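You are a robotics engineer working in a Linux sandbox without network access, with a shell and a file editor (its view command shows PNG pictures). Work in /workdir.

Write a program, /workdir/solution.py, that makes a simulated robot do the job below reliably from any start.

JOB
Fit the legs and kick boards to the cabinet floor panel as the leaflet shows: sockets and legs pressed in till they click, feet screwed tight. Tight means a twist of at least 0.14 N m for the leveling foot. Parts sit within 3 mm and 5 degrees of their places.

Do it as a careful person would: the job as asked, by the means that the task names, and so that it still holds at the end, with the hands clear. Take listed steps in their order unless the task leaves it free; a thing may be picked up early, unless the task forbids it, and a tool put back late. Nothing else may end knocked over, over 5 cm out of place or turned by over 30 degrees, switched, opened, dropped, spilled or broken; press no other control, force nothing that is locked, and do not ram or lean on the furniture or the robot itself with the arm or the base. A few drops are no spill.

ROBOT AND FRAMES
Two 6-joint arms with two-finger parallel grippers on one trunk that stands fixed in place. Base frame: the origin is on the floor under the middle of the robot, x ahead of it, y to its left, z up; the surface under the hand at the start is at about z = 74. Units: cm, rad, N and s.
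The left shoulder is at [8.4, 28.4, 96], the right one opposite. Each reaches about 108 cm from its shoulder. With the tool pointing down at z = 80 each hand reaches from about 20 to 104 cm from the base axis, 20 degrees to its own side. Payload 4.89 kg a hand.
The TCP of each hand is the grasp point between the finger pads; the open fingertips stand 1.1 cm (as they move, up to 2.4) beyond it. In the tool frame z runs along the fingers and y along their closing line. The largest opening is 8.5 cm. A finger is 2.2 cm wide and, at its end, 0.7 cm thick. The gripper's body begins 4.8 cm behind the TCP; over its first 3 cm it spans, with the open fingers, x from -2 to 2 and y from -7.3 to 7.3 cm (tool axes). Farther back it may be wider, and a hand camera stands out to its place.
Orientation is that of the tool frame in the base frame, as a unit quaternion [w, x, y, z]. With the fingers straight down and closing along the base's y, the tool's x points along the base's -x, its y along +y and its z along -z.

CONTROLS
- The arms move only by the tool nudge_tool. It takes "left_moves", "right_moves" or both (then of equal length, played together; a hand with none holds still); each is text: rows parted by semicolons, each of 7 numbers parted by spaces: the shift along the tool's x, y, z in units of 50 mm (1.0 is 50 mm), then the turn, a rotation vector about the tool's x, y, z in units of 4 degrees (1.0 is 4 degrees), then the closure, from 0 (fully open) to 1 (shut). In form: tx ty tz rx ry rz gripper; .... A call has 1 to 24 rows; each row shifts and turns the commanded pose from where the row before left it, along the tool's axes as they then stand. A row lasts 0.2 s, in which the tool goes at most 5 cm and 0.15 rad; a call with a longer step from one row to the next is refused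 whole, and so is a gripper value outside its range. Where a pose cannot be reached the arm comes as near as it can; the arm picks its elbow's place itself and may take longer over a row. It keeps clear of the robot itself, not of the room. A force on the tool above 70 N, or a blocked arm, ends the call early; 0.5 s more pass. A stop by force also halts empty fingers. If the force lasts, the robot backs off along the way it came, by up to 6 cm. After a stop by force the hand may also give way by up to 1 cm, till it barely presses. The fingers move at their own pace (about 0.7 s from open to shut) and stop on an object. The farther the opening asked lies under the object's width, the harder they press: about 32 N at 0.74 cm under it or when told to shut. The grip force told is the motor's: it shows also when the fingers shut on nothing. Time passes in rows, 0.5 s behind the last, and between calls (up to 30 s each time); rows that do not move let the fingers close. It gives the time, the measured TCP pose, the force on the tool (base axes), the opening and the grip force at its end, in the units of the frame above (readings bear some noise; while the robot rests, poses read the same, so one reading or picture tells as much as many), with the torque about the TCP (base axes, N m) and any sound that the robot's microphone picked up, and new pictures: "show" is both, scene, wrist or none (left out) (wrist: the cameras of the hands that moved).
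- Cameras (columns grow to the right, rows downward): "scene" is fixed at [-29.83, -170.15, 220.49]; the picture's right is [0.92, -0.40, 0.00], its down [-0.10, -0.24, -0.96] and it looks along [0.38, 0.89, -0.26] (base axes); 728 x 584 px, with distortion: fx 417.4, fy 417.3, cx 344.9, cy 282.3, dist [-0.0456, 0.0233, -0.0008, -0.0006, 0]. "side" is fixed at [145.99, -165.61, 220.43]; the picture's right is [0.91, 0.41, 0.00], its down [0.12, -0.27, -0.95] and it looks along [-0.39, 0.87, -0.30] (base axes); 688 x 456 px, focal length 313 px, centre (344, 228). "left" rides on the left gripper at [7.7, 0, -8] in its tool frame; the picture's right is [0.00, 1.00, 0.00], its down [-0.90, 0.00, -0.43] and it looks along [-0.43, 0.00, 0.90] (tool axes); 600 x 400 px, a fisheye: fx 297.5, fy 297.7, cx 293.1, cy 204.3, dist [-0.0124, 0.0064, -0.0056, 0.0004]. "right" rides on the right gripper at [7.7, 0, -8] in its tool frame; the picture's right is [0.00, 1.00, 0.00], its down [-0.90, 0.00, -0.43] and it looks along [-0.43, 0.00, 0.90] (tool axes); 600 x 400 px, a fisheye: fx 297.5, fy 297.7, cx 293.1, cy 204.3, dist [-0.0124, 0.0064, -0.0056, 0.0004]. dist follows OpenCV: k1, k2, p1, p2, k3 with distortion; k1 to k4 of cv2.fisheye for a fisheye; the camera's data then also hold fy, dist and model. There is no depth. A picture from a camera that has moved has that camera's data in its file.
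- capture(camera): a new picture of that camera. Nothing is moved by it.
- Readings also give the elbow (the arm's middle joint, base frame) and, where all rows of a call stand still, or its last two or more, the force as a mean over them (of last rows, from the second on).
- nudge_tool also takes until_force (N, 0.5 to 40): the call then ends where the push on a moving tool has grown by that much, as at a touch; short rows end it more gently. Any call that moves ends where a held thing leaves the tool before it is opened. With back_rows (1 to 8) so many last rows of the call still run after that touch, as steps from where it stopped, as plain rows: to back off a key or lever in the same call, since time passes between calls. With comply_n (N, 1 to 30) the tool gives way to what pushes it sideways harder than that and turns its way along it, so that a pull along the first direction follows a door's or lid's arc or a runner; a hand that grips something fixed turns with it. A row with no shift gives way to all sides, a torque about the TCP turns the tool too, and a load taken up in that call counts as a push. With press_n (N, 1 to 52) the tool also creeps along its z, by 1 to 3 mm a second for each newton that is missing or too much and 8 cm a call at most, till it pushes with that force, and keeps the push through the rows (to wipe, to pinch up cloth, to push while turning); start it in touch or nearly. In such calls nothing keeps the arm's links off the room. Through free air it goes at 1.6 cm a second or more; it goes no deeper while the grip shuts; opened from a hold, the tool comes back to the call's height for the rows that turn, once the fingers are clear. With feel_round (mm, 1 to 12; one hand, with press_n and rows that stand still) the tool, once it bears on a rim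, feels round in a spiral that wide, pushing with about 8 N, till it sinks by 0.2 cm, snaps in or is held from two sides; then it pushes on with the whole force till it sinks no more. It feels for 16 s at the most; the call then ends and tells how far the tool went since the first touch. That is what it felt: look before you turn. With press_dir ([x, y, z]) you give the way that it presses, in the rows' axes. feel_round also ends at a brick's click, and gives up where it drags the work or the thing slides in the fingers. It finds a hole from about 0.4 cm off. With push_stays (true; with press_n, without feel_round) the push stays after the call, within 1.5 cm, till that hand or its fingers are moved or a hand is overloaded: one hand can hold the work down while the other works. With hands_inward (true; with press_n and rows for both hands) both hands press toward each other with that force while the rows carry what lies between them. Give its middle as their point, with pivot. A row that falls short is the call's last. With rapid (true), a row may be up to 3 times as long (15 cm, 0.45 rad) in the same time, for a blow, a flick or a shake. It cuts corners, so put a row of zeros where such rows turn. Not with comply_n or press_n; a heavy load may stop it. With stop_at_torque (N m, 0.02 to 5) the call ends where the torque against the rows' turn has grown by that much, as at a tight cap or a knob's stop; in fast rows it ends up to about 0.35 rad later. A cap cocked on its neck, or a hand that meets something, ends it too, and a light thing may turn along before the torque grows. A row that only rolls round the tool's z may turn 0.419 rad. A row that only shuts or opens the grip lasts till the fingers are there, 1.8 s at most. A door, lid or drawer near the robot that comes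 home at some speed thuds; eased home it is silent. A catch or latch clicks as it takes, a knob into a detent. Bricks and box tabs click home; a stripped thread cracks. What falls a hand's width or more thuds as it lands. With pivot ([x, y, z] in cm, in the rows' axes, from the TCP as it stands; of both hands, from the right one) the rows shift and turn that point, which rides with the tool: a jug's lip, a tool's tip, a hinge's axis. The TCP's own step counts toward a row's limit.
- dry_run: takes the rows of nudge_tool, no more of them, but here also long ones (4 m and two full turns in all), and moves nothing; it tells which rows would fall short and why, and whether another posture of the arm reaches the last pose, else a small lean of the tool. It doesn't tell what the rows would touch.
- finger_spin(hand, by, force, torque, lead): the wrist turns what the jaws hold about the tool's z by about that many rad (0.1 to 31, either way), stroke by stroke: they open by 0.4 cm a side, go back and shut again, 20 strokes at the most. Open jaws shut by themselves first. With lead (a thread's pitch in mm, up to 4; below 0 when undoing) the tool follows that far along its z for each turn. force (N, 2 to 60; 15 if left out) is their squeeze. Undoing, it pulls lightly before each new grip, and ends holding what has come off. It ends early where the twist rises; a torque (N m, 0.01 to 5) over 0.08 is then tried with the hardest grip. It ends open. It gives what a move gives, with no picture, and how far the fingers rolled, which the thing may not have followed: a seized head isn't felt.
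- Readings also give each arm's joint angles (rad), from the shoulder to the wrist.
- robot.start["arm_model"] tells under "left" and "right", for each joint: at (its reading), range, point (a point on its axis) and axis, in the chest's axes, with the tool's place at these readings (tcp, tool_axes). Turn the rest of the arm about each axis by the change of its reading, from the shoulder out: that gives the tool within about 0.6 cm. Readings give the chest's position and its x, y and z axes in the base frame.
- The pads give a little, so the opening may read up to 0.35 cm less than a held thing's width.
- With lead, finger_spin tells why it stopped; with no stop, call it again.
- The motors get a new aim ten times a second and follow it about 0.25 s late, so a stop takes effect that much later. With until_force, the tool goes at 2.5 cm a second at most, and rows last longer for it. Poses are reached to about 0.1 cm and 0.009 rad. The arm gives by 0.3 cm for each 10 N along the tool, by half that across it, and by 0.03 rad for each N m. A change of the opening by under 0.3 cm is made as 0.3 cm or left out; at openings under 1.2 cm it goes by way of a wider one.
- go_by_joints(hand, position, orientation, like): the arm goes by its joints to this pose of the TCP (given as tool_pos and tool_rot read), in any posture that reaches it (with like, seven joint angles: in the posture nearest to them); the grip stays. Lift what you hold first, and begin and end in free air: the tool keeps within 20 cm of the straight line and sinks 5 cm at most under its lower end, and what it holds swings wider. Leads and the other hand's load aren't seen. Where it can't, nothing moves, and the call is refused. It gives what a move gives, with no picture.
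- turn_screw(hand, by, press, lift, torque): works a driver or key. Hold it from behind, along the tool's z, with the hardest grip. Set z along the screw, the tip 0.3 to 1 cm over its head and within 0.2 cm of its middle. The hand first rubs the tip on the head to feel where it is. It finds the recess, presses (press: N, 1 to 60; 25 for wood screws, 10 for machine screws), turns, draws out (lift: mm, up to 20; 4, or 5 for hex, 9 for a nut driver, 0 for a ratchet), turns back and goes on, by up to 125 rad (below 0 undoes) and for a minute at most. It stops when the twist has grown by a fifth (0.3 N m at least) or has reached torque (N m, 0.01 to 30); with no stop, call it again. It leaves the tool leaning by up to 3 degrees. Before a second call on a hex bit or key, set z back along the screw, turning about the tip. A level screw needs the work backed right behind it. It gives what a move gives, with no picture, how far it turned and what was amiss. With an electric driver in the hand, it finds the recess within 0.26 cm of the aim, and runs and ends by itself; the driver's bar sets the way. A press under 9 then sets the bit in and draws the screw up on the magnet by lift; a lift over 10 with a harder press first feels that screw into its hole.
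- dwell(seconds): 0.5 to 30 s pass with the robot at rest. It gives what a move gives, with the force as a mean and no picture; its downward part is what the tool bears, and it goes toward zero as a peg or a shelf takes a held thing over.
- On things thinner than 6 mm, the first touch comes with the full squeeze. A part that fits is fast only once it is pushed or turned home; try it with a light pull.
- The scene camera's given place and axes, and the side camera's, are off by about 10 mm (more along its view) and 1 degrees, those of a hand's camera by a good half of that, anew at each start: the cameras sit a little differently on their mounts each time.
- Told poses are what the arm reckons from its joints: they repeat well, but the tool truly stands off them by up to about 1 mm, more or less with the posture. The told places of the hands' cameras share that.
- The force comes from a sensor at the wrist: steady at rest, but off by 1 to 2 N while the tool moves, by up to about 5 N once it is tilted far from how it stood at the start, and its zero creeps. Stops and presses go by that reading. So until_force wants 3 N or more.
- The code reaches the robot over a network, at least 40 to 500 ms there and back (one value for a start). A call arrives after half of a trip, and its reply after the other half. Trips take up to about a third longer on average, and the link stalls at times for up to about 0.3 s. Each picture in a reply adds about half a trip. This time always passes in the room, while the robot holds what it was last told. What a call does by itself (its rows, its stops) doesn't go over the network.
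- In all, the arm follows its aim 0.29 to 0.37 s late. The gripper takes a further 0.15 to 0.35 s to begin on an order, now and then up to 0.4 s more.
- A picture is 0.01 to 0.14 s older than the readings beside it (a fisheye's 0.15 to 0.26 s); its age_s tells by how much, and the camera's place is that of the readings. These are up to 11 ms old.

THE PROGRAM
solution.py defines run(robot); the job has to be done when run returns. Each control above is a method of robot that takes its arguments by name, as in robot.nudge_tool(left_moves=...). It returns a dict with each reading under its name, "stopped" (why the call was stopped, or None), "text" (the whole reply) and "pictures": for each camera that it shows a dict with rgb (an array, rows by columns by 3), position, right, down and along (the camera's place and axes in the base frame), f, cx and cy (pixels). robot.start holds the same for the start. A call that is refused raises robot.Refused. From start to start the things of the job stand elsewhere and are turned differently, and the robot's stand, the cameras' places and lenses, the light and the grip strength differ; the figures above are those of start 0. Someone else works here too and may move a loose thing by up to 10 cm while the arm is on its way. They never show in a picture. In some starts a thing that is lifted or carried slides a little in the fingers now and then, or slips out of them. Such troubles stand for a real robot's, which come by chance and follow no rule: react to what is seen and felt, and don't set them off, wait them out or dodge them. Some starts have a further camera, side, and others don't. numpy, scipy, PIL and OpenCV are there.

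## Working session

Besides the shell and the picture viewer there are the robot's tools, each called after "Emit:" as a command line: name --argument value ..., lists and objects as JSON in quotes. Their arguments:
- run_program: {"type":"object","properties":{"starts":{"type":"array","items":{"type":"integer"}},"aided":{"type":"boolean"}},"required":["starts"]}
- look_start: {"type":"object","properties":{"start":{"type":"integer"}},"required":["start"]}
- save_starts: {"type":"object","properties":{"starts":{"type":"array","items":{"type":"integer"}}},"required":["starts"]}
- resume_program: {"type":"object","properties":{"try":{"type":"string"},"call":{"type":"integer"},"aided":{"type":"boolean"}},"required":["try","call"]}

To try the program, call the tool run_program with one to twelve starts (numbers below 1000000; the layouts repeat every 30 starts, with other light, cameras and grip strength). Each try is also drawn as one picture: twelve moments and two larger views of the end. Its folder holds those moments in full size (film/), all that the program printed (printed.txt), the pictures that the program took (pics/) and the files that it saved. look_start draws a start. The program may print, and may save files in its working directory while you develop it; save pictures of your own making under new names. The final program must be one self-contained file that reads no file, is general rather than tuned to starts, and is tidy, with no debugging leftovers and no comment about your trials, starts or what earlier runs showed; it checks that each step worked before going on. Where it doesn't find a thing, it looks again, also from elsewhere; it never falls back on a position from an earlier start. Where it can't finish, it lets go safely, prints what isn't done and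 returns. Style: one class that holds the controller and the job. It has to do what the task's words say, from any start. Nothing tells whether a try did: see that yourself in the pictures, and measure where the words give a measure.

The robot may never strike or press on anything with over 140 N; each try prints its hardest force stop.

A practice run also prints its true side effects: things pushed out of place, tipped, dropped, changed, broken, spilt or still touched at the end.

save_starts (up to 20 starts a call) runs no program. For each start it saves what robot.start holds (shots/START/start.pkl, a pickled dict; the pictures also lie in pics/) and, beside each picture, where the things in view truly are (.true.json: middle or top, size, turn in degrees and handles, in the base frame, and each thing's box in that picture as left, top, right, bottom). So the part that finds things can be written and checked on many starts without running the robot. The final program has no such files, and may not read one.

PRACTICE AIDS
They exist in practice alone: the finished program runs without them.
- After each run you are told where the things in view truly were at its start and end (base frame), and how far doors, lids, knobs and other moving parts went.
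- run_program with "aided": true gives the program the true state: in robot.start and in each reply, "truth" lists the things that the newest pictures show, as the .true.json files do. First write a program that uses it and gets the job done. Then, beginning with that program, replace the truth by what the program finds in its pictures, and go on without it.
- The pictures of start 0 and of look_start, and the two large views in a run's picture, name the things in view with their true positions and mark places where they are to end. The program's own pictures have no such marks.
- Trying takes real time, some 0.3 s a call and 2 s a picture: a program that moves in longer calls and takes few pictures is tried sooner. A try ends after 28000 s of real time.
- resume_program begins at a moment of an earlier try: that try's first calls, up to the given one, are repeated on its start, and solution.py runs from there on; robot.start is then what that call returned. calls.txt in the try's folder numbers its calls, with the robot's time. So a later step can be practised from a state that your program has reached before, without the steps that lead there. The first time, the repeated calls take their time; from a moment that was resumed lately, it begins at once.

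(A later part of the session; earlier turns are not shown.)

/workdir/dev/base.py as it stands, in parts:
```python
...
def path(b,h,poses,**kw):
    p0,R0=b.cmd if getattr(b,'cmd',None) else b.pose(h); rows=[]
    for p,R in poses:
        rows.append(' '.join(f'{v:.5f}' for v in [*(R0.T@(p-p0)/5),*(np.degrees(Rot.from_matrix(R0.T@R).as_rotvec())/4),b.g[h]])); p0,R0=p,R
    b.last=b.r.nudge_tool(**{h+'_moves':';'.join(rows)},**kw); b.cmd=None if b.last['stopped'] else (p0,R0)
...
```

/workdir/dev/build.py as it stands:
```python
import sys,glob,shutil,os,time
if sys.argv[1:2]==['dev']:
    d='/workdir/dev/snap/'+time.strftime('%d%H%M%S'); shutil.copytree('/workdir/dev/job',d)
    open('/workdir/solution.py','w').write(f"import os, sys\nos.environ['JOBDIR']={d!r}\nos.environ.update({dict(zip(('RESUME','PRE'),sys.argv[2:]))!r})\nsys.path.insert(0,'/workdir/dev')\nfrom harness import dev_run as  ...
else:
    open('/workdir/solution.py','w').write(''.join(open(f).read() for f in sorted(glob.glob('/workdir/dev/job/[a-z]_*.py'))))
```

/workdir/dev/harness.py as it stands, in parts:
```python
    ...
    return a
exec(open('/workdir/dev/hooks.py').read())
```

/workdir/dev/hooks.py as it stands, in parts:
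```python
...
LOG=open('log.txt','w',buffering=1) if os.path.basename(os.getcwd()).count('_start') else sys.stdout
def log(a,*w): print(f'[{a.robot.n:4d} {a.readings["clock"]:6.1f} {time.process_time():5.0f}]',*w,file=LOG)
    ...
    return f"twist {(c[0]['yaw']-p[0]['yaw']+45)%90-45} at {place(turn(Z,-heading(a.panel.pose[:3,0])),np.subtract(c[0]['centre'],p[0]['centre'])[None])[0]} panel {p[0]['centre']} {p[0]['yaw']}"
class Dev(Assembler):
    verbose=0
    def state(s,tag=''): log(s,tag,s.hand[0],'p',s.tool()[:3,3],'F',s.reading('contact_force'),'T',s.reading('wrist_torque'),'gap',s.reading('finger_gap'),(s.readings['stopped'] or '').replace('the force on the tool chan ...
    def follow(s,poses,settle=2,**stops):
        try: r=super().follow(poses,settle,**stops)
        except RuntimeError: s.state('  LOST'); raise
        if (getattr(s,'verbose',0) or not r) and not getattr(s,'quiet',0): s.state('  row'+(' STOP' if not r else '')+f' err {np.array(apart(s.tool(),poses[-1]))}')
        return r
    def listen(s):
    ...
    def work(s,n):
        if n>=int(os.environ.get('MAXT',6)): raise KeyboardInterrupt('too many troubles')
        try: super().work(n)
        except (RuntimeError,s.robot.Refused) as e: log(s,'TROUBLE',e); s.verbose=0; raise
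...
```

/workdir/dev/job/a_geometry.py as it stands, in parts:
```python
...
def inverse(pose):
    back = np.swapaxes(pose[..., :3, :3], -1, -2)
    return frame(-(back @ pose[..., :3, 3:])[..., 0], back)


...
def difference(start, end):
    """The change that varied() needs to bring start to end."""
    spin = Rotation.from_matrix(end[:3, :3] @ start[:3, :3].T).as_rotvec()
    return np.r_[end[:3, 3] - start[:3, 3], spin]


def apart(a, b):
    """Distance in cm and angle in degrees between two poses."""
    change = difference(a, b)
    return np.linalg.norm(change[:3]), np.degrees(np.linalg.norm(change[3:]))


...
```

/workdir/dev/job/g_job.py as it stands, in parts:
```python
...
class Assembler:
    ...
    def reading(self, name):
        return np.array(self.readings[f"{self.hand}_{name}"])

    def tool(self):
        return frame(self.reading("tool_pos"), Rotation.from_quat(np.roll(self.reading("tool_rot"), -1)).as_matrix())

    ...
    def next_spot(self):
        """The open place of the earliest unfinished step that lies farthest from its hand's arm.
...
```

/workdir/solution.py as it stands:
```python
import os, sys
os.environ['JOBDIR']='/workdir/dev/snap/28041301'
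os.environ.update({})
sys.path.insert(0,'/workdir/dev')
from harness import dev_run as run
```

```bash
cd /workdir; cat dev/judge.py; cd dev; python3 judge.py '../runs/02[78]_start*'; cd ..; grep -A12 '===== side board' runs/028_start137/log.txt | cut -c1-230 | head -16; for d in runs/028_start*; do echo $d $(grep -c 'enter False' $d/log.txt) $(grep -c 'pop' $d/log.txt) $(grep -c 'drag' $d/log.txt) $(grep -c 'final False' $d/log.txt); done; df -h /workdir | tail -1; du -sh runs
```

```text
"""offsets of fitted parts from their places, by truth, averaged over the distinct truths after the connector"""
from top import *
def offsets(truth,yaw0=None):
    P=[t for t in truth if 'panel' in t['name']]; S=[t['centre'] for t in truth if 'socket' in t['name'] and abs(t['centre'][2]-76.5)<.15]+[t['centre'] for t in truth if 'cabinet leg' in t['name'] and abs(t['centre'][2]-80.5)<.25]
    if not P or len(S)<3: return None
    yaw=P[0]['yaw']+90; c=np.array(P[0]['centre']); R=shift(*c)@turn(Z,float(yaw)); q=place(inverse(R),np.array(S))[:,:2]; h=np.sign(q)*[8.5,9.5]
    A=np.zeros((len(q)*2+2,3)); A[:-2:2,0]=1; A[1:-2:2,1]=1; A[:-2:2,2]=-h[:,1]; A[1:-2:2,2]=h[:,0]; A[-2,0]=A[-1,1]=1
    x=np.linalg.lstsq(A,np.r_[(q-h).ravel(),0,0],rcond=None)[0]; R=R@shift(x[0],x[1],0)@turn(Z,np.degrees(x[2])); out={}
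    for t in truth:
        for k,nom in (('connector',(-11.7,-12.7,5)),('front',(-9.68,1.335,5)),('side',(1.36,-10.68,5))):
            if k in t['name']: out[k]=np.r_[place(inverse(R),np.array([t['centre']]))[0]-nom,(t['yaw']-heading(R[:3,0])+45)%90-45,t['tilt']]
    return out
if __name__=='__main__':
  for d in sorted(glob.glob(sys.argv[1])):
    L={}; seen=set()
    for n,(name,kw,r) in enumerate(records(d)):
        o=r.get('truth') and offsets(r['truth'])
        if o and 'connector' in o and abs(o['connector'][2])<.3 and np.linalg.norm(o['connector'][:2])<1:
            key=str(o)
            if key in seen: continue
            seen.add(key)
            for k,v in o.items(): L.setdefault(k,[]).append(v)
    if L: print(d[-11:],len(L['connector']),' '.join(f'{k} {np.mean(v[-12:],0)[[0,1,3]]}' for k,v in L.items()))
27_start122 63 front [-0.04 -0.04  0.21] side [-0.   -0.03  0.12] connector [ 0.   -0.14  1.54]
27_start124 41 front [ 0.05 -0.02  0.13] side [ 0.02  0.02 -0.21] connector [0.07 0.09 0.21]
27_start126 37 front [-0.08  0.04 -0.18] side [ 0.01 -0.02 -0.18] connector [-0.04  0.02 -0.18]
27_start127 36 front [-0.05 -0.01  0.49] side [ 0.03 -0.01  0.49] connector [ 0.   -0.02  0.4 ]
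27_start128 29 front [ 0.02 -0.06  0.08] side [ 0.03  0.01 -0.08] connector [ 0.05  0.03 -0.17]
27_start130 53 front [-0.02  0.01  0.28] side [ 0.05 -0.01 -0.22] connector [ 0.03 -0.06  0.45]
27_start135 56 front [-0.03  0.   -0.21] side [ 0.02 -0.05 -0.21] connector [-0.01 -0.01  0.79]
27_start136 40 front [-0.02 -0.04  0.1 ] side [-0.   -0.04 -0.06] connector [ 0.02 -0.01  0.19]
27_start139 47 front [-0.02  0.03  0.17] side [ 0.01 -0.03 -0.08] connector [ 0.08  0.02 -0.17]
27_start140 39 front [ 0.08  0.03 -0.09] side [-0.02  0.02  0.49] connector [ 0.12 -0.   -0.01]
[ 226  623.4    80] ===== side board [  1.36 -13.3 ]
[ 226  623.4    80] plan right side board [ 85.97 -54.3   78.1 ] tilt 0.1 az -1.5 cost 0.3 final True open 3.2 lean 0->0 cam [-11.06  -0.    11.39] tcp [-3.36  0.    3.39] goal [ 78.87 -22.3   79.95] (0.0s)
[ 232  636.1    80]   held d [-0.01 -0.03 -0.01] [-0.6   0.23  0.26] score [0.69 0.69 0.69] | truth d [0.04 0.01 0.13] yaw -2.0 tilt 1
[ 232  636.1    80] take [ 85.94 -54.28  78.13] tilt 0.9 az -1.6 moved [0.05 0.75] score [0.76 0.69 0.69 0.69] gap 1.2 33.5 F [-0.8 -0.2  0.9] | truth d [0.01 0.04 0.07] yaw -2.0 tilt 1
[ 236  645.7    80]   held d [-0.01 -0.06 -0.07] [0.31 0.33 0.14] score [0.69 0.68 0.68] | truth d [ 0.07 -0.11  0.05] yaw 0.0 tilt 1
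[ 236  645.7    81]   panel d [ 0.01  0.03 -0.02] [0.01 0.   0.  ] score 0.61 | truth d [-0.02 -0.07  0.03] yaw -90.0 tilt 0
[ 242  660.7    81]   sink 1.41 3 free r p [ 75.46 -22.21  86.05] F [-0.6 -1.  -0.6] T [ 0.13 -0.02  0.02] gap 1.2 
[ 242  660.7    81] enter True -1.13 lined [ 0.03 -0.02  0.01] [-0.14  0.15  0.24]
[ 243  664.1    81]   sink 2.33 5 free r p [ 75.47 -22.24  83.55] F [-0.8 -0.4 -0.3] T [ 0.05 -0.05  0.03] gap 1.2 
[ 244  666.4    81]   sink 0.43 5 stop r p [ 75.49 -22.23  83.23] F [-0.5 -0.4  1.2] T [ 0.05 -0.04  0.02] gap 1.2 in row 7 (right hand): force; 's line, as far along as the too
[ 245  668.0    81]   sink 0.11 5 stop r p [ 75.49 -22.23  83.23] F [-0.2 -0.3  1.5] T [ 0.08 -0.21  0.03] gap 1.2 in row 4 (right hand): force; 's line, as far along as the too
[ 245  668.0    81]   release at 0.12
[ 247  672.7    81] secure True
runs/028_start137 0 0 0 0
runs/028_start143 0 0 0 0
runs/028_start144 10 0 0 3
runs/028_start145 1 0 0 3
runs/028_start149 2 0 0 0
runs/028_start150 0 0 0 0
runs/028_start151 1 0 0 0
runs/028_start153 8 0 0 2
runs/028_start159 0 0 0 2
runs/028_start161 0 0 0 2
runs/028_start162 5 0 0 4
runs/028_start163 1 0 0 2
/dev/vda        252G  9.3G   72G  12% /
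7.5G	runsTraceback (most recent call last):
  File "/workdir/dev/judge.py", line 17, in <module>
    o=r.get('truth') and offsets(r['truth'])
                         ~~~~~~~^^^^^^^^^^^^
  File "/workdir/dev/judge.py", line 11, in offsets
    if k in t['name']: out[k]=np.r_[place(inverse(R),np.array([t['centre']]))[0]-nom,(t['yaw']-heading(R[:3,0])+45)%90-45,t['tilt']]
                                                                                      ~^^^^^^^
KeyError: 'yaw'
```

```bash
cd /workdir; sed -i "s/if k in t\['name'\]: out/if k in t['name'] and 'yaw' in t: out/" dev/judge.py; (cd dev; python3 judge.py '../runs/028_start*'); for d in runs/0{15,16,19,24,27,28}_start*; do grep -B1 'LOST' $d/log.txt | sed 's/in row/ROW/; s/F \[.*gap/gap/; s/score.*//' | cut -c1-110 | paste - - | sed "s|^|${d:5}|"; grep -A1 LOST $d/log.txt | grep TROUBLE | cut -c20-60; done 2>/dev/null | head -60
```

```text
28_start137 30 front [0.02 0.07 0.18] side [ 0.06  0.07 -0.07] connector [0.12 0.06 0.59]
28_start143 55 front [-0.   -0.02 -0.1 ] side [ 0.08  0.02 -0.18] connector [0.1  0.03 0.15]
28_start144 52 front [-0.06  0.01  0.09] side [-0.03 -0.06 -0.33] connector [-0.02 -0.02  0.25]
28_start145 27 front [ 0.01  0.01 -0.03] side [-0.03 -0.03 -0.11] connector [ 0.12 -0.14 -0.03]
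28_start149 41 front [0.09 0.02 0.13] side [0.07 0.05 0.46] connector [ 0.14 -0.05  1.46]
28_start150 37 front [-0.03  0.05  0.04] side [0.05 0.01 0.12] connector [-0.02 -0.06  0.2 ]
28_start151 53 front [-0.06 -0.01  0.12] side [-0.06  0.    0.2 ] connector [-0.01 -0.1   0.45]
28_start153 62 front [ 0.08 -0.05  0.25] side [0.06 0.04 0.17] connector [0.12 0.04 0.25]
28_start159 33 front [ 0.01 -0.01 -0.03] side [-0.05  0.03 -0.11] connector [-0.06 -0.01  0.31]
28_start161 39 front [0.01 0.02 0.3 ] side [-0.03 -0.01  0.05] connector [ 0.09 -0.01 -0.12]
28_start162 43 front [0.02 0.04 0.47] side [ 0.02  0.06 -0.36] connector [ 0.09  0.06 -0.36]
28_start163 47 front [-0.05 -0.01 -0.13] side [-0.02 -0.05  0.03] connector [-0.04 -0.02  0.2 ]
016_start56[ 171  512.5   120] take [ 64.14 -25.55  75.61] tilt 89.0 az 0.7 moved [0.09 1.05] 	[ 172  514.4   120]   LOST r p [ 64.6  -25.21  80.36] gap 1.68 ROW 6 (right hand): the held thing left the too
 TROUBLE the leg is not in the fingers
019_start59[ 112  286.4    81] take [ 72.8  -30.54  79.51] tilt 0.5 az -83.7 moved [0.05 0.48] 	[ 114  291.6    82]   LOST r p [88.72  2.42 87.76] gap 0.0 ROW 11 (right hand): the held thing left the tool; 
019_start59--	[ 184  484.5   149] take [ 80.12 -32.73  76.79] tilt 89.3 az 157.5 moved [0.06 0.65] 
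019_start59[ 185  486.4   149]   LOST r p [ 77.18 -31.54  81.7 ] gap 0.0 ROW 8 (right hand): the held thing left the tool	
 TROUBLE the leg is not in the fingers
 TROUBLE the leg is not in the fingers
024_start103[ 107  322.7    91] take [ 65.98 -32.36  79.47] tilt 0.1 az -90.8 moved [0.19 2.11] 	[ 110  328.0    91]   LOST l p [ 64.38 -28.81  86.41] gap 0.0 ROW 1 (left hand): the held thing left the tool;
 TROUBLE the leg is not in the fingers
024_start104[ 240  589.1   102] take [ 92.52 -28.66  79.31] tilt 0.2 az -49.7 moved [0.03 0.61] 	[ 241  591.0   102]   LOST r p [ 92.88 -29.12  87.01] gap 0.0 ROW 7 (right hand): the held thing left the tool
 TROUBLE the connector is not in the fing
024_start108[ 576 1654.0   168] take [83.46 31.43 76.52] tilt 0.4 az 59.5 moved [0.05 0.45] 	[ 577 1656.1   168]   LOST l p [83.31 31.51 82.04] gap 0.72 ROW 6 (left hand): the held thing left the tool; t
 TROUBLE the foot is not in the fingers
027_start122[ 513 1228.8   137]   stroke True sank 0.15 r p [87.81  1.3  87.76] gap 4.72 	[ 517 1238.9   137]   LOST r p [88.47 -1.86 87.78] gap 3.99 
 TROUBLE the foot is not in the fingers
027_start126[ 370  905.3   151] take [83.11 -3.6  76.73] tilt 90.1 az 90.7 moved [0.07 0.22] 	[ 373  910.0   151]   LOST r p [78.62 -5.03 84.47] gap 0.0 ROW 5 (right hand): the held thing left the tool; t
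 TROUBLE the connector is not in the fing
027_start130[ 223  626.9    95] take [ 76.26 -53.45  79.36] tilt 0.9 az -4.0 moved [0.05 0.66] 	[ 226  633.6    95]   LOST r p [ 78.28 -26.06  90.11] gap 0.0 ROW 8 (right hand): the held thing left the tool
 TROUBLE the side board is not in the fin
027_start137[ 231  648.3    95]   sound heard: pop	[ 231  648.3    95]   LOST r p [ 75.94 -19.11  96.38] gap 0.0 ROW 11 (right hand): the held thing left the too
 TROUBLE the side board is not in the fin
028_start159[  78  216.4    69] take [77.64 19.74 77.13] tilt 0.5 az -89.5 moved [0.05 0.6 ] 	[  82  224.2    69]   LOST r p [ 73.99 -11.32  83.07] gap 2.73 ROW 4 (right hand): the held thing left the too
 TROUBLE the socket is not in the fingers
```

```bash
cd /workdir; python3 - <<'E'
p='dev/hooks.py'; s=open(p).read()
old='''    def follow(s,poses,settle=2,**stops):
        try: r=super().follow(poses,settle,**stops)
'''
new='''    def inject(s,poses):
        h=s.held
        if not(h and not h.entered and DROPS) : return
        if not hasattr(h,'fuse'):
            key=(h.shape.name,id(s.next_spot())); fresh=key not in DROPPED
            h.fuse=RNG.uniform(2,45) if fresh and RNG.random()<DROPS.get(h.shape.name,0) else 1e9; h.key=key
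        P=[s.aim,*poses]; L=np.cumsum([apart(a,b)[0] for a,b in zip(P,P[1:])])
        if L[-1]<h.fuse: h.fuse-=L[-1]; return
        k=int(np.searchsorted(L,h.fuse)); DROPPED.add(h.key); P=P[:k+4][:24]; P+=[P[-1]]
        st=[difference(np.eye(4),inverse(a)@b) for a,b in zip(P,P[1:])]
        rows=[' '.join(f'{n:.5f}' for n in (*x[:3]/5,*np.degrees(x[3:])/4,1 if i<k-1 else max(0,1-(h.width+.8)/8.5))) for i,x in enumerate(st)]
        s.readings=s.robot.nudge_tool(**{s.hand+'_moves':';'.join(rows)}); s.readings=s.robot.nudge_tool(**{s.hand+'_moves':'0 0 0 0 0 0 1;0 0 0 0 0 0 1'}); s.aim=s.tool()
        log(s,'INJECTED drop',h.shape.name,s.tool()[:3,3],s.reading('finger_gap'))
        if s.reading('finger_gap')<h.width-.7: s.held=None; raise RuntimeError(f'the {h.shape.name} is not in the fingers')
        h.fuse=1e9; raise RuntimeError('injected drop did not fall')
    def follow(s,poses,settle=2,**stops):
        if not stops: s.inject(poses)
        try: r=super().follow(poses,settle,**stops)
'''
assert old in s; s=s.replace(old,new)
s=s.replace("class Dev(Assembler):","DROPS=eval(open('/workdir/dev/DROPS').read()) if os.path.exists('/workdir/dev/DROPS') and LOG is not sys.stdout else {}; DROPPED=set(); RNG=np.random.default_rng()\nclass Dev(Assembler):")
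s=s.replace("os.environ.get('MAXT',6)","os.environ.get('MAXT',6))+len(DROPPED").replace("if n>=int(os.environ.get('MAXT',6))+len(DROPPED))","if n>=int(os.environ.get('MAXT',6))+len(DROPPED)")
open(p,'w').write(s)
E
grep -n MAXT dev/hooks.py; echo "{'socket':.2,'leg':.25,'front board':.5,'side board':.6,'connector':.5,'foot':.25}" > dev/DROPS; cd dev; python3 -c "import top"; cd ..; python3 dev/build.py dev; rm -rf runs/01[0-9]_*/pics runs/00*/pics 2>/dev/null
```

```text
122:        if n>=int(os.environ.get('MAXT',6))+len(DROPPED): raise KeyboardInterrupt('too many troubles')
```

Emit:
run_program --starts '[166,167,169,170,172,173,179,180]' --aided true

```text
start 166: the program ran to its end; ended at 2013 s after 773 calls; force stops 0; side effects: none; picture: runs/029_start166/film.png
truly, at the start (base frame, cm): cabinet floor panel middle [78.7, -8.8, 74.9], turned -90.0 degrees; front kick board middle [76.0, -39.9, 79.3], turned 4.0 degrees; side kick board middle [77.0, -48.6, 79.3], turned 4.0 degrees; corner connector middle [88.5, -29.5, 79.3], turned -86.0 degrees; leg socket middle [64.7, 13.9, 77.1], turned -92.0 degrees; cabinet leg middle [61.3, -31.1, 76.8], turned 174.0 degrees; leveling foot middle [75.0, 22.0, 76.5], turned -92.0 degrees; leg socket middle [74.7, 13.6, 77.1], turned -92.0 degrees; cabinet leg middle [69.7, -31.3, 79.4], turned -86.0 degrees; leveling foot middle [85.0, 21.7, 76.5], turned -92.0 degrees; leg socket middle [84.7, 13.2, 77.1], turned -92.0 degrees; cabinet leg middle [75.0, -28.4, 76.8], turned 164.0 degrees; leveling foot middle [65.4, 30.9, 76.5], turned -92.0 degrees; leg socket middle [65.0, 22.4, 77.1], turned -92.0 degrees; cabinet leg middle [82.0, -30.3, 79.4], turned -86.0 degrees; leveling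 foot middle [75.3, 30.5, 76.5], turned -92.0 degrees
truly, at the end (base frame, cm): cabinet floor panel middle [80.0, -8.2, 74.9], turned -92.0 degrees; front kick board middle [70.4, -6.6, 79.9], turned -91.0 degrees; side kick board middle [81.0, -18.8, 79.9], turned -2.0 degrees; corner connector middle [68.0, -20.5, 79.9], turned 178.0 degrees; leg socket middle [71.7, 1.5, 76.5], turned -113.0 degrees; cabinet leg middle [71.2, -17.5, 80.5], turned 47.0 degrees; leveling foot middle [88.7, 1.1, 84.8], turned -106.0 degrees; leg socket middle [88.2, -17.9, 76.5], turned -122.0 degrees; cabinet leg middle [88.7, 1.1, 80.5], turned 159.0 degrees; leveling foot middle [71.7, 1.5, 84.8], turned -106.0 degrees; leg socket middle [88.7, 1.1, 76.5], turned -101.0 degrees; cabinet leg middle [71.7, 1.5, 80.5], turned -171.0 degrees; leveling foot middle [88.2, -17.9, 84.8], turned -124.0 degrees; leg socket middle [71.2, -17.5, 76.5], turned -123.0 degrees; cabinet leg middle [88.2, -17.9, 80.5], turned -77.0 degrees; leveling foot middle [71.2, -17.5, 84.8], turned -121.0 degrees
Trouble: the socket is not in the fingers.
Trouble: the leg is not in the fingers.
Trouble: the side board is not in the fingers.
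Trouble: the connector is not in the fingers.
Trouble: the foot is not in the fingers.

start 167: the program ran to its end; ended at 1833 s after 725 calls; force stops 0; side effects: none; picture: runs/029_start167/film.png
truly, at the start (base frame, cm): cabinet floor panel middle [77.4, -8.9, 74.9], turned -90.0 degrees; front kick board middle [75.9, -39.5, 79.3], turned 0.0 degrees; side kick board middle [86.0, -51.6, 78.1], turned -1.0 degrees; corner connector middle [89.9, -28.4, 79.3], turned 92.0 degrees; leg socket middle [66.5, 14.4, 77.1], turned -93.0 degrees; cabinet leg middle [61.4, -28.7, 76.8], turned -140.0 degrees; leveling foot middle [77.0, 22.4, 76.5], turned -93.0 degrees; leg socket middle [76.5, 13.9, 77.1], turned -93.0 degrees; cabinet leg middle [70.2, -30.4, 79.4], turned -90.0 degrees; leveling foot middle [87.0, 21.9, 76.5], turned -93.0 degrees; leg socket middle [86.5, 13.4, 77.1], turned -93.0 degrees; cabinet leg middle [58.3, -21.6, 75.6], turned 118.0 degrees; leveling foot middle [67.4, 31.4, 76.5], turned -93.0 degrees; leg socket middle [60.7, 22.1, 76.1], turned -102.0 degrees; cabinet leg middle [82.6, -27.9, 76.8], turned 28.0 degrees; leveling foot middle [77.4, 30.9, 76.5], turned -93.0 degrees
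truly, at the end (base frame, cm): cabinet floor panel middle [77.1, -8.8, 74.9], turned -90.0 degrees; front kick board middle [67.4, -7.5, 79.9], turned -90.0 degrees; side kick board middle [78.5, -19.4, 79.9], turned 0.0 degrees; corner connector middle [65.4, -21.5, 79.9], turned -90.0 degrees; leg socket middle [85.7, -18.2, 76.5], turned -125.0 degrees; cabinet leg middle [68.5, 0.6, 80.5], turned -139.0 degrees; leveling foot middle [85.5, 0.8, 84.8], turned -108.0 degrees; leg socket middle [85.5, 0.8, 76.5], turned -99.0 degrees; cabinet leg middle [85.5, 0.8, 80.5], turned -75.0 degrees; leveling foot middle [68.5, 0.6, 84.8], turned -147.0 degrees; leg socket middle [68.7, -18.4, 76.5], turned -114.0 degrees; cabinet leg middle [85.7, -18.2, 80.5], turned 102.0 degrees; leveling foot middle [85.7, -18.2, 84.8], turned -127.0 degrees; leg socket middle [68.5, 0.6, 76.5], turned -112.0 degrees; cabinet leg middle [68.7, -18.4, 80.5], turned 27.0 degrees; leveling foot middle [68.7, -18.4, 84.8], turned -126.0 degrees
Trouble: the socket is not in the fingers.
Trouble: the leg is not in the fingers.
Trouble: the leg is not in the fingers.
Trouble: the side board is not in the fingers.
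Trouble: the foot is not in the fingers.
Trouble: the foot is not in the fingers.

start 169: the program ran to its end; ended at 1706 s after 659 calls; force stops 0; side effects: none; picture: runs/029_start169/film.png
truly, at the start (base frame, cm): cabinet floor panel middle [78.7, -8.8, 74.9], turned -90.0 degrees; front kick board middle [76.7, -40.2, 79.3], turned 2.0 degrees; side kick board middle [77.4, -49.0, 79.3], turned 2.0 degrees; corner connector middle [97.2, -32.7, 75.5], turned 91.0 degrees; leg socket middle [67.7, 13.0, 77.1], turned -87.0 degrees; cabinet leg middle [64.5, -29.5, 76.8], turned -135.0 degrees; leveling foot middle [77.2, 22.1, 76.5], turned -87.0 degrees; leg socket middle [77.7, 13.6, 77.1], turned -87.0 degrees; cabinet leg middle [72.1, -32.1, 76.8], turned -38.0 degrees; leveling foot middle [87.2, 22.7, 76.5], turned -87.0 degrees; leg socket middle [87.7, 14.2, 77.1], turned -87.0 degrees; cabinet leg middle [76.9, -31.1, 79.4], turned -88.0 degrees; leveling foot middle [66.7, 30.0, 76.5], turned -87.0 degrees; leg socket middle [60.9, 22.5, 76.0], turned -10.0 degrees; cabinet leg middle [83.1, -30.9, 79.4], turned -88.0 degrees; leveling foot middle [76.7, 30.6, 76.5], turned -87.0 degrees
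truly, at the end (base frame, cm): cabinet floor panel middle [78.8, -8.8, 74.9], turned -90.0 degrees; front kick board middle [61.1, -23.9, 78.4], turned -47.0 degrees; side kick board middle [77.4, -49.0, 79.3], turned 2.0 degrees; corner connector middle [97.2, -32.7, 75.5], turned 91.0 degrees; leg socket middle [87.3, 0.7, 76.5], turned -98.0 degrees; cabinet leg middle [70.3, 0.7, 80.5], turned -168.0 degrees; leveling foot middle [77.3, 22.1, 76.5], turned -87.0 degrees; leg socket middle [87.3, -18.3, 76.5], turned -101.0 degrees; cabinet leg middle [70.3, -18.3, 80.5], turned -48.0 degrees; leveling foot middle [87.3, 22.7, 76.5], turned -87.0 degrees; leg socket middle [70.3, -18.3, 76.5], turned -99.0 degrees; cabinet leg middle [87.3, -18.3, 80.5], turned -73.0 degrees; leveling foot middle [66.8, 30.0, 76.5], turned -87.0 degrees; leg socket middle [70.3, 0.7, 76.5], turned -28.0 degrees; cabinet leg middle [87.3, 0.7, 80.5], turned -72.0 degrees; leveling foot middle [76.8, 30.6, 76.5], turned -87.0 degrees
Trouble: the socket is not in the fingers.
Trouble: the socket is gripped askew.
Trouble: injected drop did not fall.
Trouble: the leg is not in the fingers.
Trouble: the front board is not in the fingers.
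Trouble: the front board is not in the fingers.
Trouble: no front board is found.
Trouble: the front board is not where it was.
Trouble: no front board is found.
Traceback (most recent call last):
  File "<string>", line 138, in dev_run
  File "g_job.py", line 855, in do_job
  File "<string>", line 122, in work
KeyboardInterrupt: too many troubles

start 170: the program ran to its end; ended at 1687 s after 661 calls; force stops 0; side effects: none; picture: runs/029_start170/film.png
truly, at the start (base frame, cm): cabinet floor panel middle [79.8, -8.2, 74.9], turned -90.0 degrees; front kick board middle [76.4, -39.8, 79.3], turned -5.0 degrees; side kick board middle [75.9, -48.6, 79.3], turned -5.0 degrees; corner connector middle [91.3, -33.9, 79.3], turned -80.0 degrees; leg socket middle [67.2, 13.2, 77.1], turned -90.0 degrees; cabinet leg middle [65.0, -27.6, 76.8], turned -164.0 degrees; leveling foot middle [77.2, 21.7, 76.5], turned -90.0 degrees; leg socket middle [77.2, 13.2, 77.1], turned -90.0 degrees; cabinet leg middle [72.3, -29.2, 76.8], turned -66.0 degrees; leveling foot middle [87.2, 21.7, 76.5], turned -90.0 degrees; leg socket middle [87.2, 13.2, 77.1], turned -90.0 degrees; cabinet leg middle [77.7, -30.8, 79.4], turned -95.0 degrees; leveling foot middle [67.2, 30.2, 76.5], turned -90.0 degrees; leg socket middle [61.0, 20.8, 76.1], turned -115.0 degrees; cabinet leg middle [83.0, -34.0, 76.8], turned -99.0 degrees; leveling foot middle [77.2, 30.2, 76.5], turned -90.0 degrees
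truly, at the end (base frame, cm): cabinet floor panel middle [79.7, -8.5, 74.9], turned -90.0 degrees; front kick board middle [69.9, -7.1, 79.9], turned -90.0 degrees; side kick board middle [81.0, -19.2, 79.9], turned 0.0 degrees; corner connector middle [67.9, -21.2, 79.9], turned -90.0 degrees; leg socket middle [88.2, -18.0, 76.5], turned -121.0 degrees; cabinet leg middle [71.2, 1.0, 80.5], turned -154.0 degrees; leveling foot middle [71.2, 1.0, 84.8], turned -108.0 degrees; cabinet leg middle [71.2, -18.0, 80.5], turned -117.0 degrees; leveling foot middle [88.2, 1.0, 84.8], turned -79.0 degrees; leg socket middle [88.2, 1.0, 76.5], turned -58.0 degrees; cabinet leg middle [88.2, 1.0, 80.5], turned -72.0 degrees; leveling foot middle [88.2, -18.0, 84.8], turned -119.0 degrees; leg socket middle [71.2, 1.0, 76.5], turned -134.0 degrees; cabinet leg middle [88.2, -18.0, 80.5], turned -130.0 degrees; leveling foot middle [71.2, -18.0, 84.8], turned -128.0 degrees; tea towel middle [83.3, 63.8, 88.3], its own corners [[74.2, 73.5, 88.4], [74.9, 53.8, 88.4], [91.8, 54.3, 88.3], [91.0, 73.9, 88.3]], 100% lying open
Trouble: the socket is not in the fingers.
Trouble: the front board is not in the fingers.
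Trouble: the side board is not in the fingers.
Trouble: the foot is not in the fingers.

start 172: the program ran to its end; ended at 3038 s after 1087 calls; force stops 0; side effects: none; picture: runs/029_start172/film.png
truly, at the start (base frame, cm): cabinet floor panel middle [79.6, -8.6, 74.9], turned -90.0 degrees; front kick board middle [75.5, -38.9, 79.3], turned 2.0 degrees; side kick board middle [76.1, -47.7, 79.3], turned 2.0 degrees; corner connector middle [97.5, -32.0, 75.5], turned -80.0 degrees; leg socket middle [67.7, 13.8, 77.1], turned -87.0 degrees; cabinet leg middle [63.3, -30.3, 79.4], turned -88.0 degrees; leveling foot middle [77.3, 22.8, 76.5], turned -87.0 degrees; leg socket middle [77.7, 14.3, 77.1], turned -87.0 degrees; cabinet leg middle [69.5, -30.1, 79.4], turned -88.0 degrees; leveling foot middle [59.5, 16.3, 75.7], turned 97.0 degrees; leg socket middle [87.7, 14.8, 77.1], turned -87.0 degrees; cabinet leg middle [75.7, -29.8, 79.4], turned -88.0 degrees; leveling foot middle [66.9, 30.8, 76.5], turned -87.0 degrees; leg socket middle [67.3, 22.3, 77.1], turned -87.0 degrees; cabinet leg middle [81.9, -29.6, 79.4], turned -88.0 degrees; leveling foot middle [76.8, 31.3, 76.5], turned -87.0 degrees
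truly, at the end (base frame, cm): cabinet floor panel middle [79.9, -8.3, 74.9], turned -93.0 degrees; front kick board middle [70.3, -6.4, 79.9], turned -93.0 degrees; side kick board middle [80.7, -19.1, 79.9], turned -3.0 degrees; corner connector middle [67.5, -20.4, 79.9], turned 177.0 degrees; leg socket middle [70.9, -17.3, 76.5], turned -109.0 degrees; cabinet leg middle [89.0, 0.7, 80.5], turned -63.0 degrees; leveling foot middle [87.9, -18.2, 84.8], turned -123.0 degrees; leg socket middle [89.0, 0.7, 76.5], turned -74.0 degrees; cabinet leg middle [70.9, -17.3, 80.5], turned -79.0 degrees; leveling foot middle [70.9, -17.3, 84.8], turned 52.0 degrees; leg socket middle [72.0, 1.7, 76.5], turned -107.0 degrees; cabinet leg middle [87.9, -18.2, 80.5], turned -86.0 degrees; leveling foot middle [72.0, 1.7, 84.8], turned 160.0 degrees; leg socket middle [87.9, -18.2, 76.5], turned -119.0 degrees; cabinet leg middle [72.0, 1.7, 80.5], turned -64.0 degrees; leveling foot middle [89.0, 0.7, 84.8], turned -107.0 degrees
Trouble: the socket is not in the fingers.
Trouble: the foot is not in the fingers.
Trouble: the foot is not in the fingers.
Trouble: no foot is found.
Trouble: the foot is not in the fingers.
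Trouble: no foot is found.

start 173: the program ran to its end; ended at 2134 s after 755 calls; force stops 0; side effects: none; picture: runs/029_start173/film.png
truly, at the start (base frame, cm): cabinet floor panel middle [83.2, -8.7, 74.9], turned -95.0 degrees; front kick board middle [77.0, -40.8, 79.3], turned -4.0 degrees; side kick board middle [76.6, -49.6, 79.3], turned -4.0 degrees; corner connector middle [90.9, -32.5, 79.3], turned -94.0 degrees; leg socket middle [59.4, 13.4, 75.9], turned 72.0 degrees; cabinet leg middle [65.9, -30.8, 79.4], turned -94.0 degrees; leveling foot middle [77.0, 23.1, 76.5], turned -88.0 degrees; leg socket middle [77.3, 14.6, 77.1], turned -88.0 degrees; cabinet leg middle [72.0, -31.3, 79.4], turned -94.0 degrees; leveling foot middle [87.0, 23.4, 76.5], turned -88.0 degrees; leg socket middle [87.3, 14.9, 77.1], turned -88.0 degrees; cabinet leg middle [78.2, -31.8, 79.4], turned -94.0 degrees; leveling foot middle [66.8, 31.3, 76.5], turned -88.0 degrees; leg socket middle [67.0, 22.8, 77.1], turned -88.0 degrees; cabinet leg middle [85.0, -33.2, 76.8], turned 108.0 degrees; leveling foot middle [76.8, 31.6, 76.5], turned -88.0 degrees
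truly, at the end (base frame, cm): cabinet floor panel middle [82.9, -9.3, 74.9], turned -93.0 degrees; front kick board middle [73.3, -7.3, 79.9], turned -93.0 degrees; side kick board middle [83.6, -20.0, 79.9], turned -3.0 degrees; corner connector middle [70.5, -21.3, 79.9], turned -94.0 degrees; cabinet leg middle [91.9, -0.3, 80.5], turned -82.0 degrees; leveling foot middle [90.8, -19.3, 84.8], turned -123.0 degrees; leg socket middle [91.9, -0.3, 76.5], turned -92.0 degrees; cabinet leg middle [90.8, -19.3, 80.5], turned -77.0 degrees; leveling foot middle [74.9, 0.7, 84.8], turned -98.0 degrees; cabinet leg middle [74.9, 0.7, 80.5], turned -62.0 degrees; leveling foot middle [91.9, -0.3, 84.8], turned -135.0 degrees; leg socket middle [90.8, -19.3, 76.5], turned -118.0 degrees; cabinet leg middle [73.8, -18.3, 80.5], turned 122.0 degrees; leveling foot middle [73.8, -18.3, 84.8], turned -127.0 degrees; tea towel middle [83.3, 63.8, 88.3], its own corners [[74.2, 73.5, 88.4], [74.9, 53.8, 88.4], [91.8, 54.3, 88.3], [91.0, 73.9, 88.3]], 100% lying open; kick board rack middle [77.1, -41.2, 75.8], turned -94.0 degrees
Trouble: the socket is not in the fingers.
Trouble: the front board is not in the fingers.
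Trouble: the side board is not in the fingers.
Trouble: the foot is not in the fingers.

start 179: the program ran to its end; ended at 2385 s after 977 calls; force stops 0; side effects: none; picture: runs/029_start179/film.png
truly, at the start (base frame, cm): cabinet floor panel middle [77.5, -8.7, 74.9], turned -92.0 degrees; front kick board middle [77.9, -39.9, 79.3], turned -3.0 degrees; side kick board middle [77.7, -48.7, 79.3], turned -3.0 degrees; corner connector middle [91.6, -31.3, 79.3], turned -93.0 degrees; leg socket middle [65.0, 12.7, 77.1], turned -89.0 degrees; cabinet leg middle [63.3, -31.8, 76.8], turned -85.0 degrees; leveling foot middle [75.0, 21.3, 76.5], turned -89.0 degrees; leg socket middle [75.0, 12.8, 77.1], turned -89.0 degrees; cabinet leg middle [72.8, -30.5, 79.4], turned -93.0 degrees; leveling foot middle [85.0, 21.4, 76.5], turned -89.0 degrees; leg socket middle [85.0, 12.9, 77.1], turned -89.0 degrees; cabinet leg middle [80.1, -32.7, 76.8], turned -113.0 degrees; leveling foot middle [64.9, 29.7, 76.5], turned -89.0 degrees; leg socket middle [65.0, 21.2, 77.1], turned -89.0 degrees; cabinet leg middle [86.6, -33.1, 76.8], turned 17.0 degrees; leveling foot middle [74.9, 29.8, 76.5], turned -89.0 degrees
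truly, at the end (base frame, cm): cabinet floor panel middle [77.9, -9.1, 74.9], turned -93.0 degrees; front kick board middle [68.3, -7.3, 79.9], turned -93.0 degrees; side kick board middle [78.7, -19.8, 79.9], turned -3.0 degrees; corner connector middle [65.7, -21.2, 79.9], turned -92.0 degrees; leg socket middle [70.0, 0.8, 76.5], turned -95.0 degrees; cabinet leg middle [85.9, -19.1, 80.5], turned -173.0 degrees; leveling foot middle [70.0, 0.8, 84.8], turned 98.0 degrees; leg socket middle [85.9, -19.1, 76.5], turned -108.0 degrees; cabinet leg middle [86.9, -0.1, 80.5], turned -73.0 degrees; leveling foot middle [86.9, -0.1, 84.8], turned -101.0 degrees; leg socket middle [68.9, -18.2, 76.5], turned -118.0 degrees; cabinet leg middle [70.0, 0.8, 80.5], turned -56.0 degrees; leveling foot middle [85.9, -19.1, 84.8], turned -122.0 degrees; leg socket middle [86.9, -0.1, 76.5], turned -78.0 degrees; cabinet leg middle [68.9, -18.2, 80.5], turned -29.0 degrees; leveling foot middle [68.9, -18.2, 84.8], turned -121.0 degrees
Trouble: the socket is not in the fingers.
Trouble: the socket is not in the fingers.
Trouble: the hand was stopped on its way.
Trouble: the leg is not in the fingers.
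Trouble: the front board is not in the fingers.
Trouble: the side board is not in the fingers.
Trouble: the side board is not in the fingers.
Trouble: the side board lies badly in the fingers.
Trouble: the foot is not in the fingers.
Trouble: the foot is not in the fingers.

start 180: the program ran to its end; ended at 2909 s after 1110 calls; force stops 0; side effects: none; picture: runs/029_start180/film.png
truly, at the start (base frame, cm): cabinet floor panel middle [81.2, -9.9, 74.9], turned -92.0 degrees; front kick board middle [76.4, -40.7, 79.3], turned -2.0 degrees; side kick board middle [76.4, -49.5, 79.3], turned -2.0 degrees; corner connector middle [89.6, -31.8, 79.3], turned 87.0 degrees; leg socket middle [64.9, 14.7, 77.1], turned -91.0 degrees; cabinet leg middle [63.4, -33.8, 76.8], turned -147.0 degrees; leveling foot middle [75.0, 23.1, 76.5], turned -91.0 degrees; leg socket middle [74.9, 14.6, 77.1], turned -91.0 degrees; cabinet leg middle [70.4, -29.8, 76.8], turned -167.0 degrees; leveling foot middle [85.0, 23.0, 76.5], turned -91.0 degrees; leg socket middle [84.9, 14.5, 77.1], turned -91.0 degrees; cabinet leg middle [77.2, -31.7, 79.4], turned -92.0 degrees; leveling foot middle [65.1, 31.7, 76.5], turned -91.0 degrees; leg socket middle [65.0, 23.2, 77.1], turned -91.0 degrees; cabinet leg middle [83.4, -31.9, 79.4], turned -92.0 degrees; leveling foot middle [75.1, 31.6, 76.5], turned -91.0 degrees
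truly, at the end (base frame, cm): cabinet floor panel middle [81.1, -10.1, 74.9], turned -91.0 degrees; front kick board middle [71.6, -8.5, 79.9], turned -91.0 degrees; side kick board middle [82.3, -20.9, 79.9], turned -1.0 degrees; corner connector middle [69.3, -22.6, 79.9], turned -91.0 degrees; leg socket middle [89.9, -0.9, 76.5], turned -112.0 degrees; cabinet leg middle [72.4, -19.4, 80.5], turned -83.0 degrees; leveling foot middle [89.9, -0.9, 84.8], turned -100.0 degrees; leg socket middle [89.4, -19.9, 76.5], turned -122.0 degrees; cabinet leg middle [72.9, -0.4, 80.5], turned 134.0 degrees; leveling foot middle [72.9, -0.4, 84.8], turned -102.0 degrees; leg socket middle [72.9, -0.4, 76.5], turned -108.0 degrees; cabinet leg middle [89.9, -0.9, 80.5], turned -95.0 degrees; leveling foot middle [89.4, -19.9, 84.8], turned -136.0 degrees; leg socket middle [72.4, -19.4, 76.5], turned -113.0 degrees; cabinet leg middle [89.4, -19.9, 80.5], turned -81.0 degrees; leveling foot middle [72.4, -19.4, 84.8], turned -126.0 degrees
Trouble: the socket is not in the fingers.
Trouble: the leg is not in the fingers.
Trouble: the leg is not in the fingers.
Trouble: the leg is not in the fingers.
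Trouble: the front board is not in the fingers.
Trouble: no front board is found.
Trouble: no front board is found.
Trouble: no front board is found.
Trouble: no front board is found.
Trouble: no front board is found.
Trouble: the side board is not in the fingers.
Trouble: the foot is not in the fingers.
```

```bash
cd /workdir; F='INJ|TROUBLE|plan |inspect|take|=====|pop|LOST|held d|missing|drag|found|panel d.*0\.[0-3][0-9] \|'; sed -n '/===== front board/,$p' runs/029_start169/log.txt | grep -E "$F" | sed 's/cam \[.*goal/goal/; s/bore 0.00//; s/in row.*//' | cut -c1-210 | head -60
```

```text
[ 365  931.2   176] ===== front board [-12.3    1.33]
[ 365  931.2   176] plan right front board [ 76.91 -42.84  79.29] tilt 0.1 az 2.3 cost 0.3 final True open 3.2 lean 0->0 goal [66.64 -7.49 79.95] (0.0s)
[ 372  946.9   177]   held d [ 0.03  0.05 -0.03] [ 0.26  0.42 -0.05] score [0.74 0.75 0.76] | truth d [ 0.1   0.01 -0.  ] yaw 2.0 tilt 0
[ 372  946.9   177] take [ 76.94 -42.85  79.28] tilt 0.3 az 2.3 moved [0.03 0.28] score [0.73 0.74 0.75 0.76] gap 1.21 42.9 F [-0.4 -0.4  1.2] | truth d [ 0.13 -0.03 -0.02] yaw 2.0 tilt 0
[ 373  949.4   177]   LOST r p [ 76.22 -42.85  86.56] F [-0.8  0.7 -0.4] T [-0.09 -0.12  0.01] gap 0.0 
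[ 373  949.4   177] TROUBLE the front board is not in the fingers
[ 375  953.5   177] ===== front board [-12.3    1.33]
[ 391  986.6   191]    found front board [ 76.84 -42.88  79.3 ] tilt 0.0 az 2.3 0.72
[ 391  986.6   191] missing {}
[ 391  986.6   191] plan right front board [ 76.84 -42.88  79.3 ] tilt 0.0 az 2.3 cost 0.3 final True open 3.2 lean 0->0 goal [66.58 -7.45 79.95] (0.0s)
[ 397 1007.5   191]   held d [-0.    0.01  0.01] [-0.09  0.03  0.06] score [0.75 0.75 0.74] | truth d [ 0.14 -0.03 -0.02] yaw 2.0 tilt 0
[ 397 1007.5   191] take [ 76.83 -42.87  79.29] tilt 0.3 az 2.2 moved [0.01 0.26] score [0.7  0.75 0.75 0.74] gap 1.21 42.8 F [-0.3  0.5  0.5] | truth d [ 0.13 -0.05 -0.01] yaw 2.0 tilt 0
[ 401 1016.6   191] INJECTED drop front board [ 65.38 -15.14  94.88] 0.0
[ 401 1016.6   191] TROUBLE the front board is not in the fingers
[ 401 1016.6   191] ===== front board [-12.3    1.33]
[ 418 1052.7   206]    found front board [ 65.43 -27.67  76.18] tilt 94.8 az -135.8 0.66
[ 418 1052.7   206] missing {}
[ 423 1076.2   209] inspect True front board [ 65.46 -27.67  76.19] tilt 95.4 az -135.8 0.64  moved [0.03 0.59] | truth d [ 0.09 -0.04  0.  ] yaw -46.0 tilt 95
[ 423 1076.2   209] drag front board
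[ 442 1134.9   220] inspect False front board [ 59.82 -21.93  76.19] tilt 95.4 az -135.8 0.64  moved [0. 0.] | truth d [-1.45  1.8   0.4 ] yaw -47.0 tilt 97
[ 442 1134.9   220] TROUBLE no front board is found
[ 442 1134.9   220] ===== front board [-12.3    1.33]
[ 458 1169.8   231]    found front board [ 61.65 -24.    75.9 ] tilt 93.7 az -136.5 0.32
[ 472 1216.2   239] inspect False front board [ 61.65 -24.    75.9 ] tilt 93.7 az -136.5 0.32  moved [0. 0.] | truth d [0.17 0.06 0.09] yaw -47.0 tilt 97
[ 488 1249.0   248]    found front board [ 61.67 -23.95  75.78] tilt 96.0 az -135.7 0.4
[ 502 1296.7   256] inspect False front board [ 61.67 -23.95  75.78] tilt 96.0 az -135.7 0.4  moved [0. 0.] | truth d [ 0.08  0.06 -0.05] yaw -47.0 tilt 97
[ 518 1328.2   264]    found front board [ 76.55 -51.75  79.3 ] tilt 0.2 az -177.4 0.36
[ 532 1370.6   272] inspect True front board [ 78.57 -51.6   79.32] tilt 0.1 az 2.3 0.45  moved [  2.03 179.78] | truth d [ 17.36 -25.09   0.92] yaw -47.0 tilt 97
[ 532 1370.6   272] missing {}
[ 532 1370.6   273] plan right front board [ 78.57 -51.6   79.32] tilt 0.1 az 2.3 cost 7.0 final False open 5.1 lean 0->0 goal [ 76.77 -36.63  79.27] (1.0s)
[ 549 1417.3   279] inspect False front board [ 78.57 -51.6   79.32] tilt 0.1 az 2.3 0.45  moved [0. 0.] | truth d [ 17.36 -25.09   0.92] yaw -47.0 tilt 97
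[ 549 1417.3   279] take [ 78.57 -51.6   79.32] tilt 0.1 az 2.3 moved [0. 0.] score [0.31 0.17 0.26 0.26 0.26 0.15 0.26 0.26 0.07 0.15 0.28 0.24 0.28 0.38 0.39 0.38 0.38 0.14 0.3  0.3  0.22 0.27 0.27 0.21 0.13 
[ 549 1417.3   279] TROUBLE the front board is not where it was
[ 549 1417.3   279] ===== front board [-12.3    1.33]
[ 565 1453.7   292]    found front board [ 61.58 -23.94  75.65] tilt 95.4 az -134.9 0.32
[ 579 1501.6   300] inspect False front board [ 61.58 -23.94  75.65] tilt 95.4 az -134.9 0.32  moved [0. 0.] | truth d [ 0.02  0.08 -0.17] yaw -47.0 tilt 97
[ 628 1611.9   325]    found front board [ 60.21 -24.78  74.5 ] tilt 92.6 az -144.8 0.33
[ 628 1611.9   325]    found front board [105.37   6.63  77.89] tilt 30.0 az 6.0 0.32
[ 643 1659.5   333] inspect False front board [ 60.21 -24.78  74.5 ] tilt 92.6 az -144.8 0.33  moved [0. 0.] | truth d [-1.01 -0.92 -1.28] yaw -47.0 tilt 97
[ 659 1705.4   337] inspect False front board [105.37   6.63  77.89] tilt 30.0 az 6.0 0.32  moved [0. 0.] | truth d [46.53 30.78 -1.82] yaw -47.0 tilt 97
[ 659 1705.4   337] missing {'front board': 1}
[ 659 1705.4   337] TROUBLE no front board is found
```

```bash
cd /workdir; F='INJ|TROUBLE|plan |inspect|take|pop|LOST|missing|drag|found'; sed -n '/INJECTED drop front board/,/===== side/p' runs/029_start180/log.txt | grep -E "$F" | sed 's/cam \[.*goal/goal/; s/bore 0.00//; s/in row.*//' | cut -c1-190 | head -50
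```

```text
[ 473 1097.6   155] INJECTED drop front board [ 75.76 -43.69  94.74] 0.0
[ 473 1097.6   155] TROUBLE the front board is not in the fingers
[ 489 1130.5   180]    found side board [ 76.55 -52.5   79.31] tilt 0.1 az -1.3 0.68
[ 489 1130.5   180]    found front board [106.44  -4.96  78.78] tilt 31.6 az -8.8 0.59
[ 489 1130.5   205]    found connector [ 90.16 -31.44  79.29] tilt 0.0 az 178.0 0.59
[ 489 1130.5   205] missing {}
[ 495 1177.1   207] inspect True front board [106.39  -5.06  78.9 ] tilt 31.8 az -8.9 0.75  moved [0.16 0.11] | truth d [32.2  33.96 -0.88] yaw -1.0 tilt 46
[ 495 1177.1   207] drag front board
[ 519 1251.7   215] inspect False front board [99.03  8.93 78.9 ] tilt 31.8 az -8.9 0.75  moved [0. 0.] | truth d [24.84 47.95 -0.88] yaw -1.0 tilt 46
[ 519 1251.7   215] TROUBLE no front board is found
[ 535 1289.3   234]    found front board [106.32  -4.96  78.9 ] tilt 31.1 az -8.7 0.54
[ 535 1289.3   234] missing {}
[ 541 1321.8   236] inspect True front board [106.36  -5.06  78.9 ] tilt 31.7 az -8.9 0.75  moved [0.11 0.89] | truth d [32.17 33.97 -0.88] yaw -1.0 tilt 46
[ 541 1321.8   236] drag front board
[ 567 1406.5   246] inspect False front board [98.85  9.03 78.9 ] tilt 31.7 az -8.9 0.75  moved [0. 0.] | truth d [24.66 48.06 -0.88] yaw -1.0 tilt 46
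[ 567 1406.5   246] TROUBLE no front board is found
[ 583 1443.7   263]    found front board [106.41  -4.96  78.86] tilt 31.5 az -8.0 0.57
[ 583 1443.7   263] missing {}
[ 589 1473.6   265] inspect True front board [106.4   -5.05  78.88] tilt 31.9 az -8.8 0.76  moved [0.1  0.62] | truth d [32.2  33.97 -0.9 ] yaw -1.0 tilt 46
[ 589 1473.6   265] drag front board
[ 613 1549.1   274] inspect False front board [99.14  8.95 78.88] tilt 31.9 az -8.8 0.76  moved [0. 0.] | truth d [24.94 47.97 -0.9 ] yaw -1.0 tilt 46
[ 613 1549.1   274] TROUBLE no front board is found
[ 629 1585.2   290]    found front board [106.49  -4.98  78.73] tilt 32.2 az -8.7 0.57
[ 629 1585.2   290] missing {}
[ 635 1614.5   292] inspect True front board [106.39  -5.07  78.88] tilt 31.8 az -8.9 0.74  moved [0.2  0.44] | truth d [32.2  33.96 -0.9 ] yaw -1.0 tilt 46
[ 635 1614.5   292] drag front board
[ 661 1698.2   301] inspect False front board [98.86  9.22 78.88] tilt 31.8 az -8.9 0.74  moved [0. 0.] | truth d [24.67 48.25 -0.9 ] yaw -1.0 tilt 46
[ 661 1698.2   301] TROUBLE no front board is found
[ 677 1735.7   316]    found front board [106.45  -4.99  78.82] tilt 30.3 az -8.8 0.58
[ 677 1735.7   316] missing {}
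[ 683 1765.0   318] inspect True front board [106.38  -5.09  78.88] tilt 31.7 az -8.9 0.74  moved [0.13 1.44] | truth d [32.2  33.94 -0.89] yaw -1.0 tilt 46
[ 683 1765.0   318] drag front board
[ 707 1838.2   327] inspect False front board [99.39  4.62 78.88] tilt 31.7 az -8.9 0.74  moved [0. 0.] | truth d [25.21 43.65 -0.89] yaw -1.0 tilt 46
[ 707 1838.2   327] TROUBLE no front board is found
[ 723 1874.5   342]    found front board [ 76.42 -41.26  80.04] tilt 45.7 az 90.8 0.6
[ 723 1874.5   342] missing {}
[ 723 1874.5   342] plan right front board [ 76.42 -41.26  80.04] tilt 45.7 az 90.8 cost 2.3 final True open 3.2 lean 46->0 goal [69.08 -8.33 79.89] (0.0s)
[ 727 1897.4   344] inspect True front board [ 76.44 -41.17  80.32] tilt 46.1 az 89.0 0.77  moved [0.29 1.51] | truth d [ 0.08 -0.05  0.03] yaw -1.0 tilt 46
[ 727 1897.4   344] plan right front board [ 76.44 -41.17  80.32] tilt 46.1 az 89.0 cost 2.4 final True open 3.2 lean 46->0 goal [69.08 -8.33 79.89] (0.0s)
[ 733 1910.8   344] take [ 76.45 -41.25  80.32] tilt 46.4 az 89.1 moved [0.09 0.24] score [0.64 0.67 0.66 0.65] gap 1.22 33.3 F [-1.6 -2.4 -3.9] | truth d [ 0.08 -0.15  0.02] yaw -1.0 tilt 4
```

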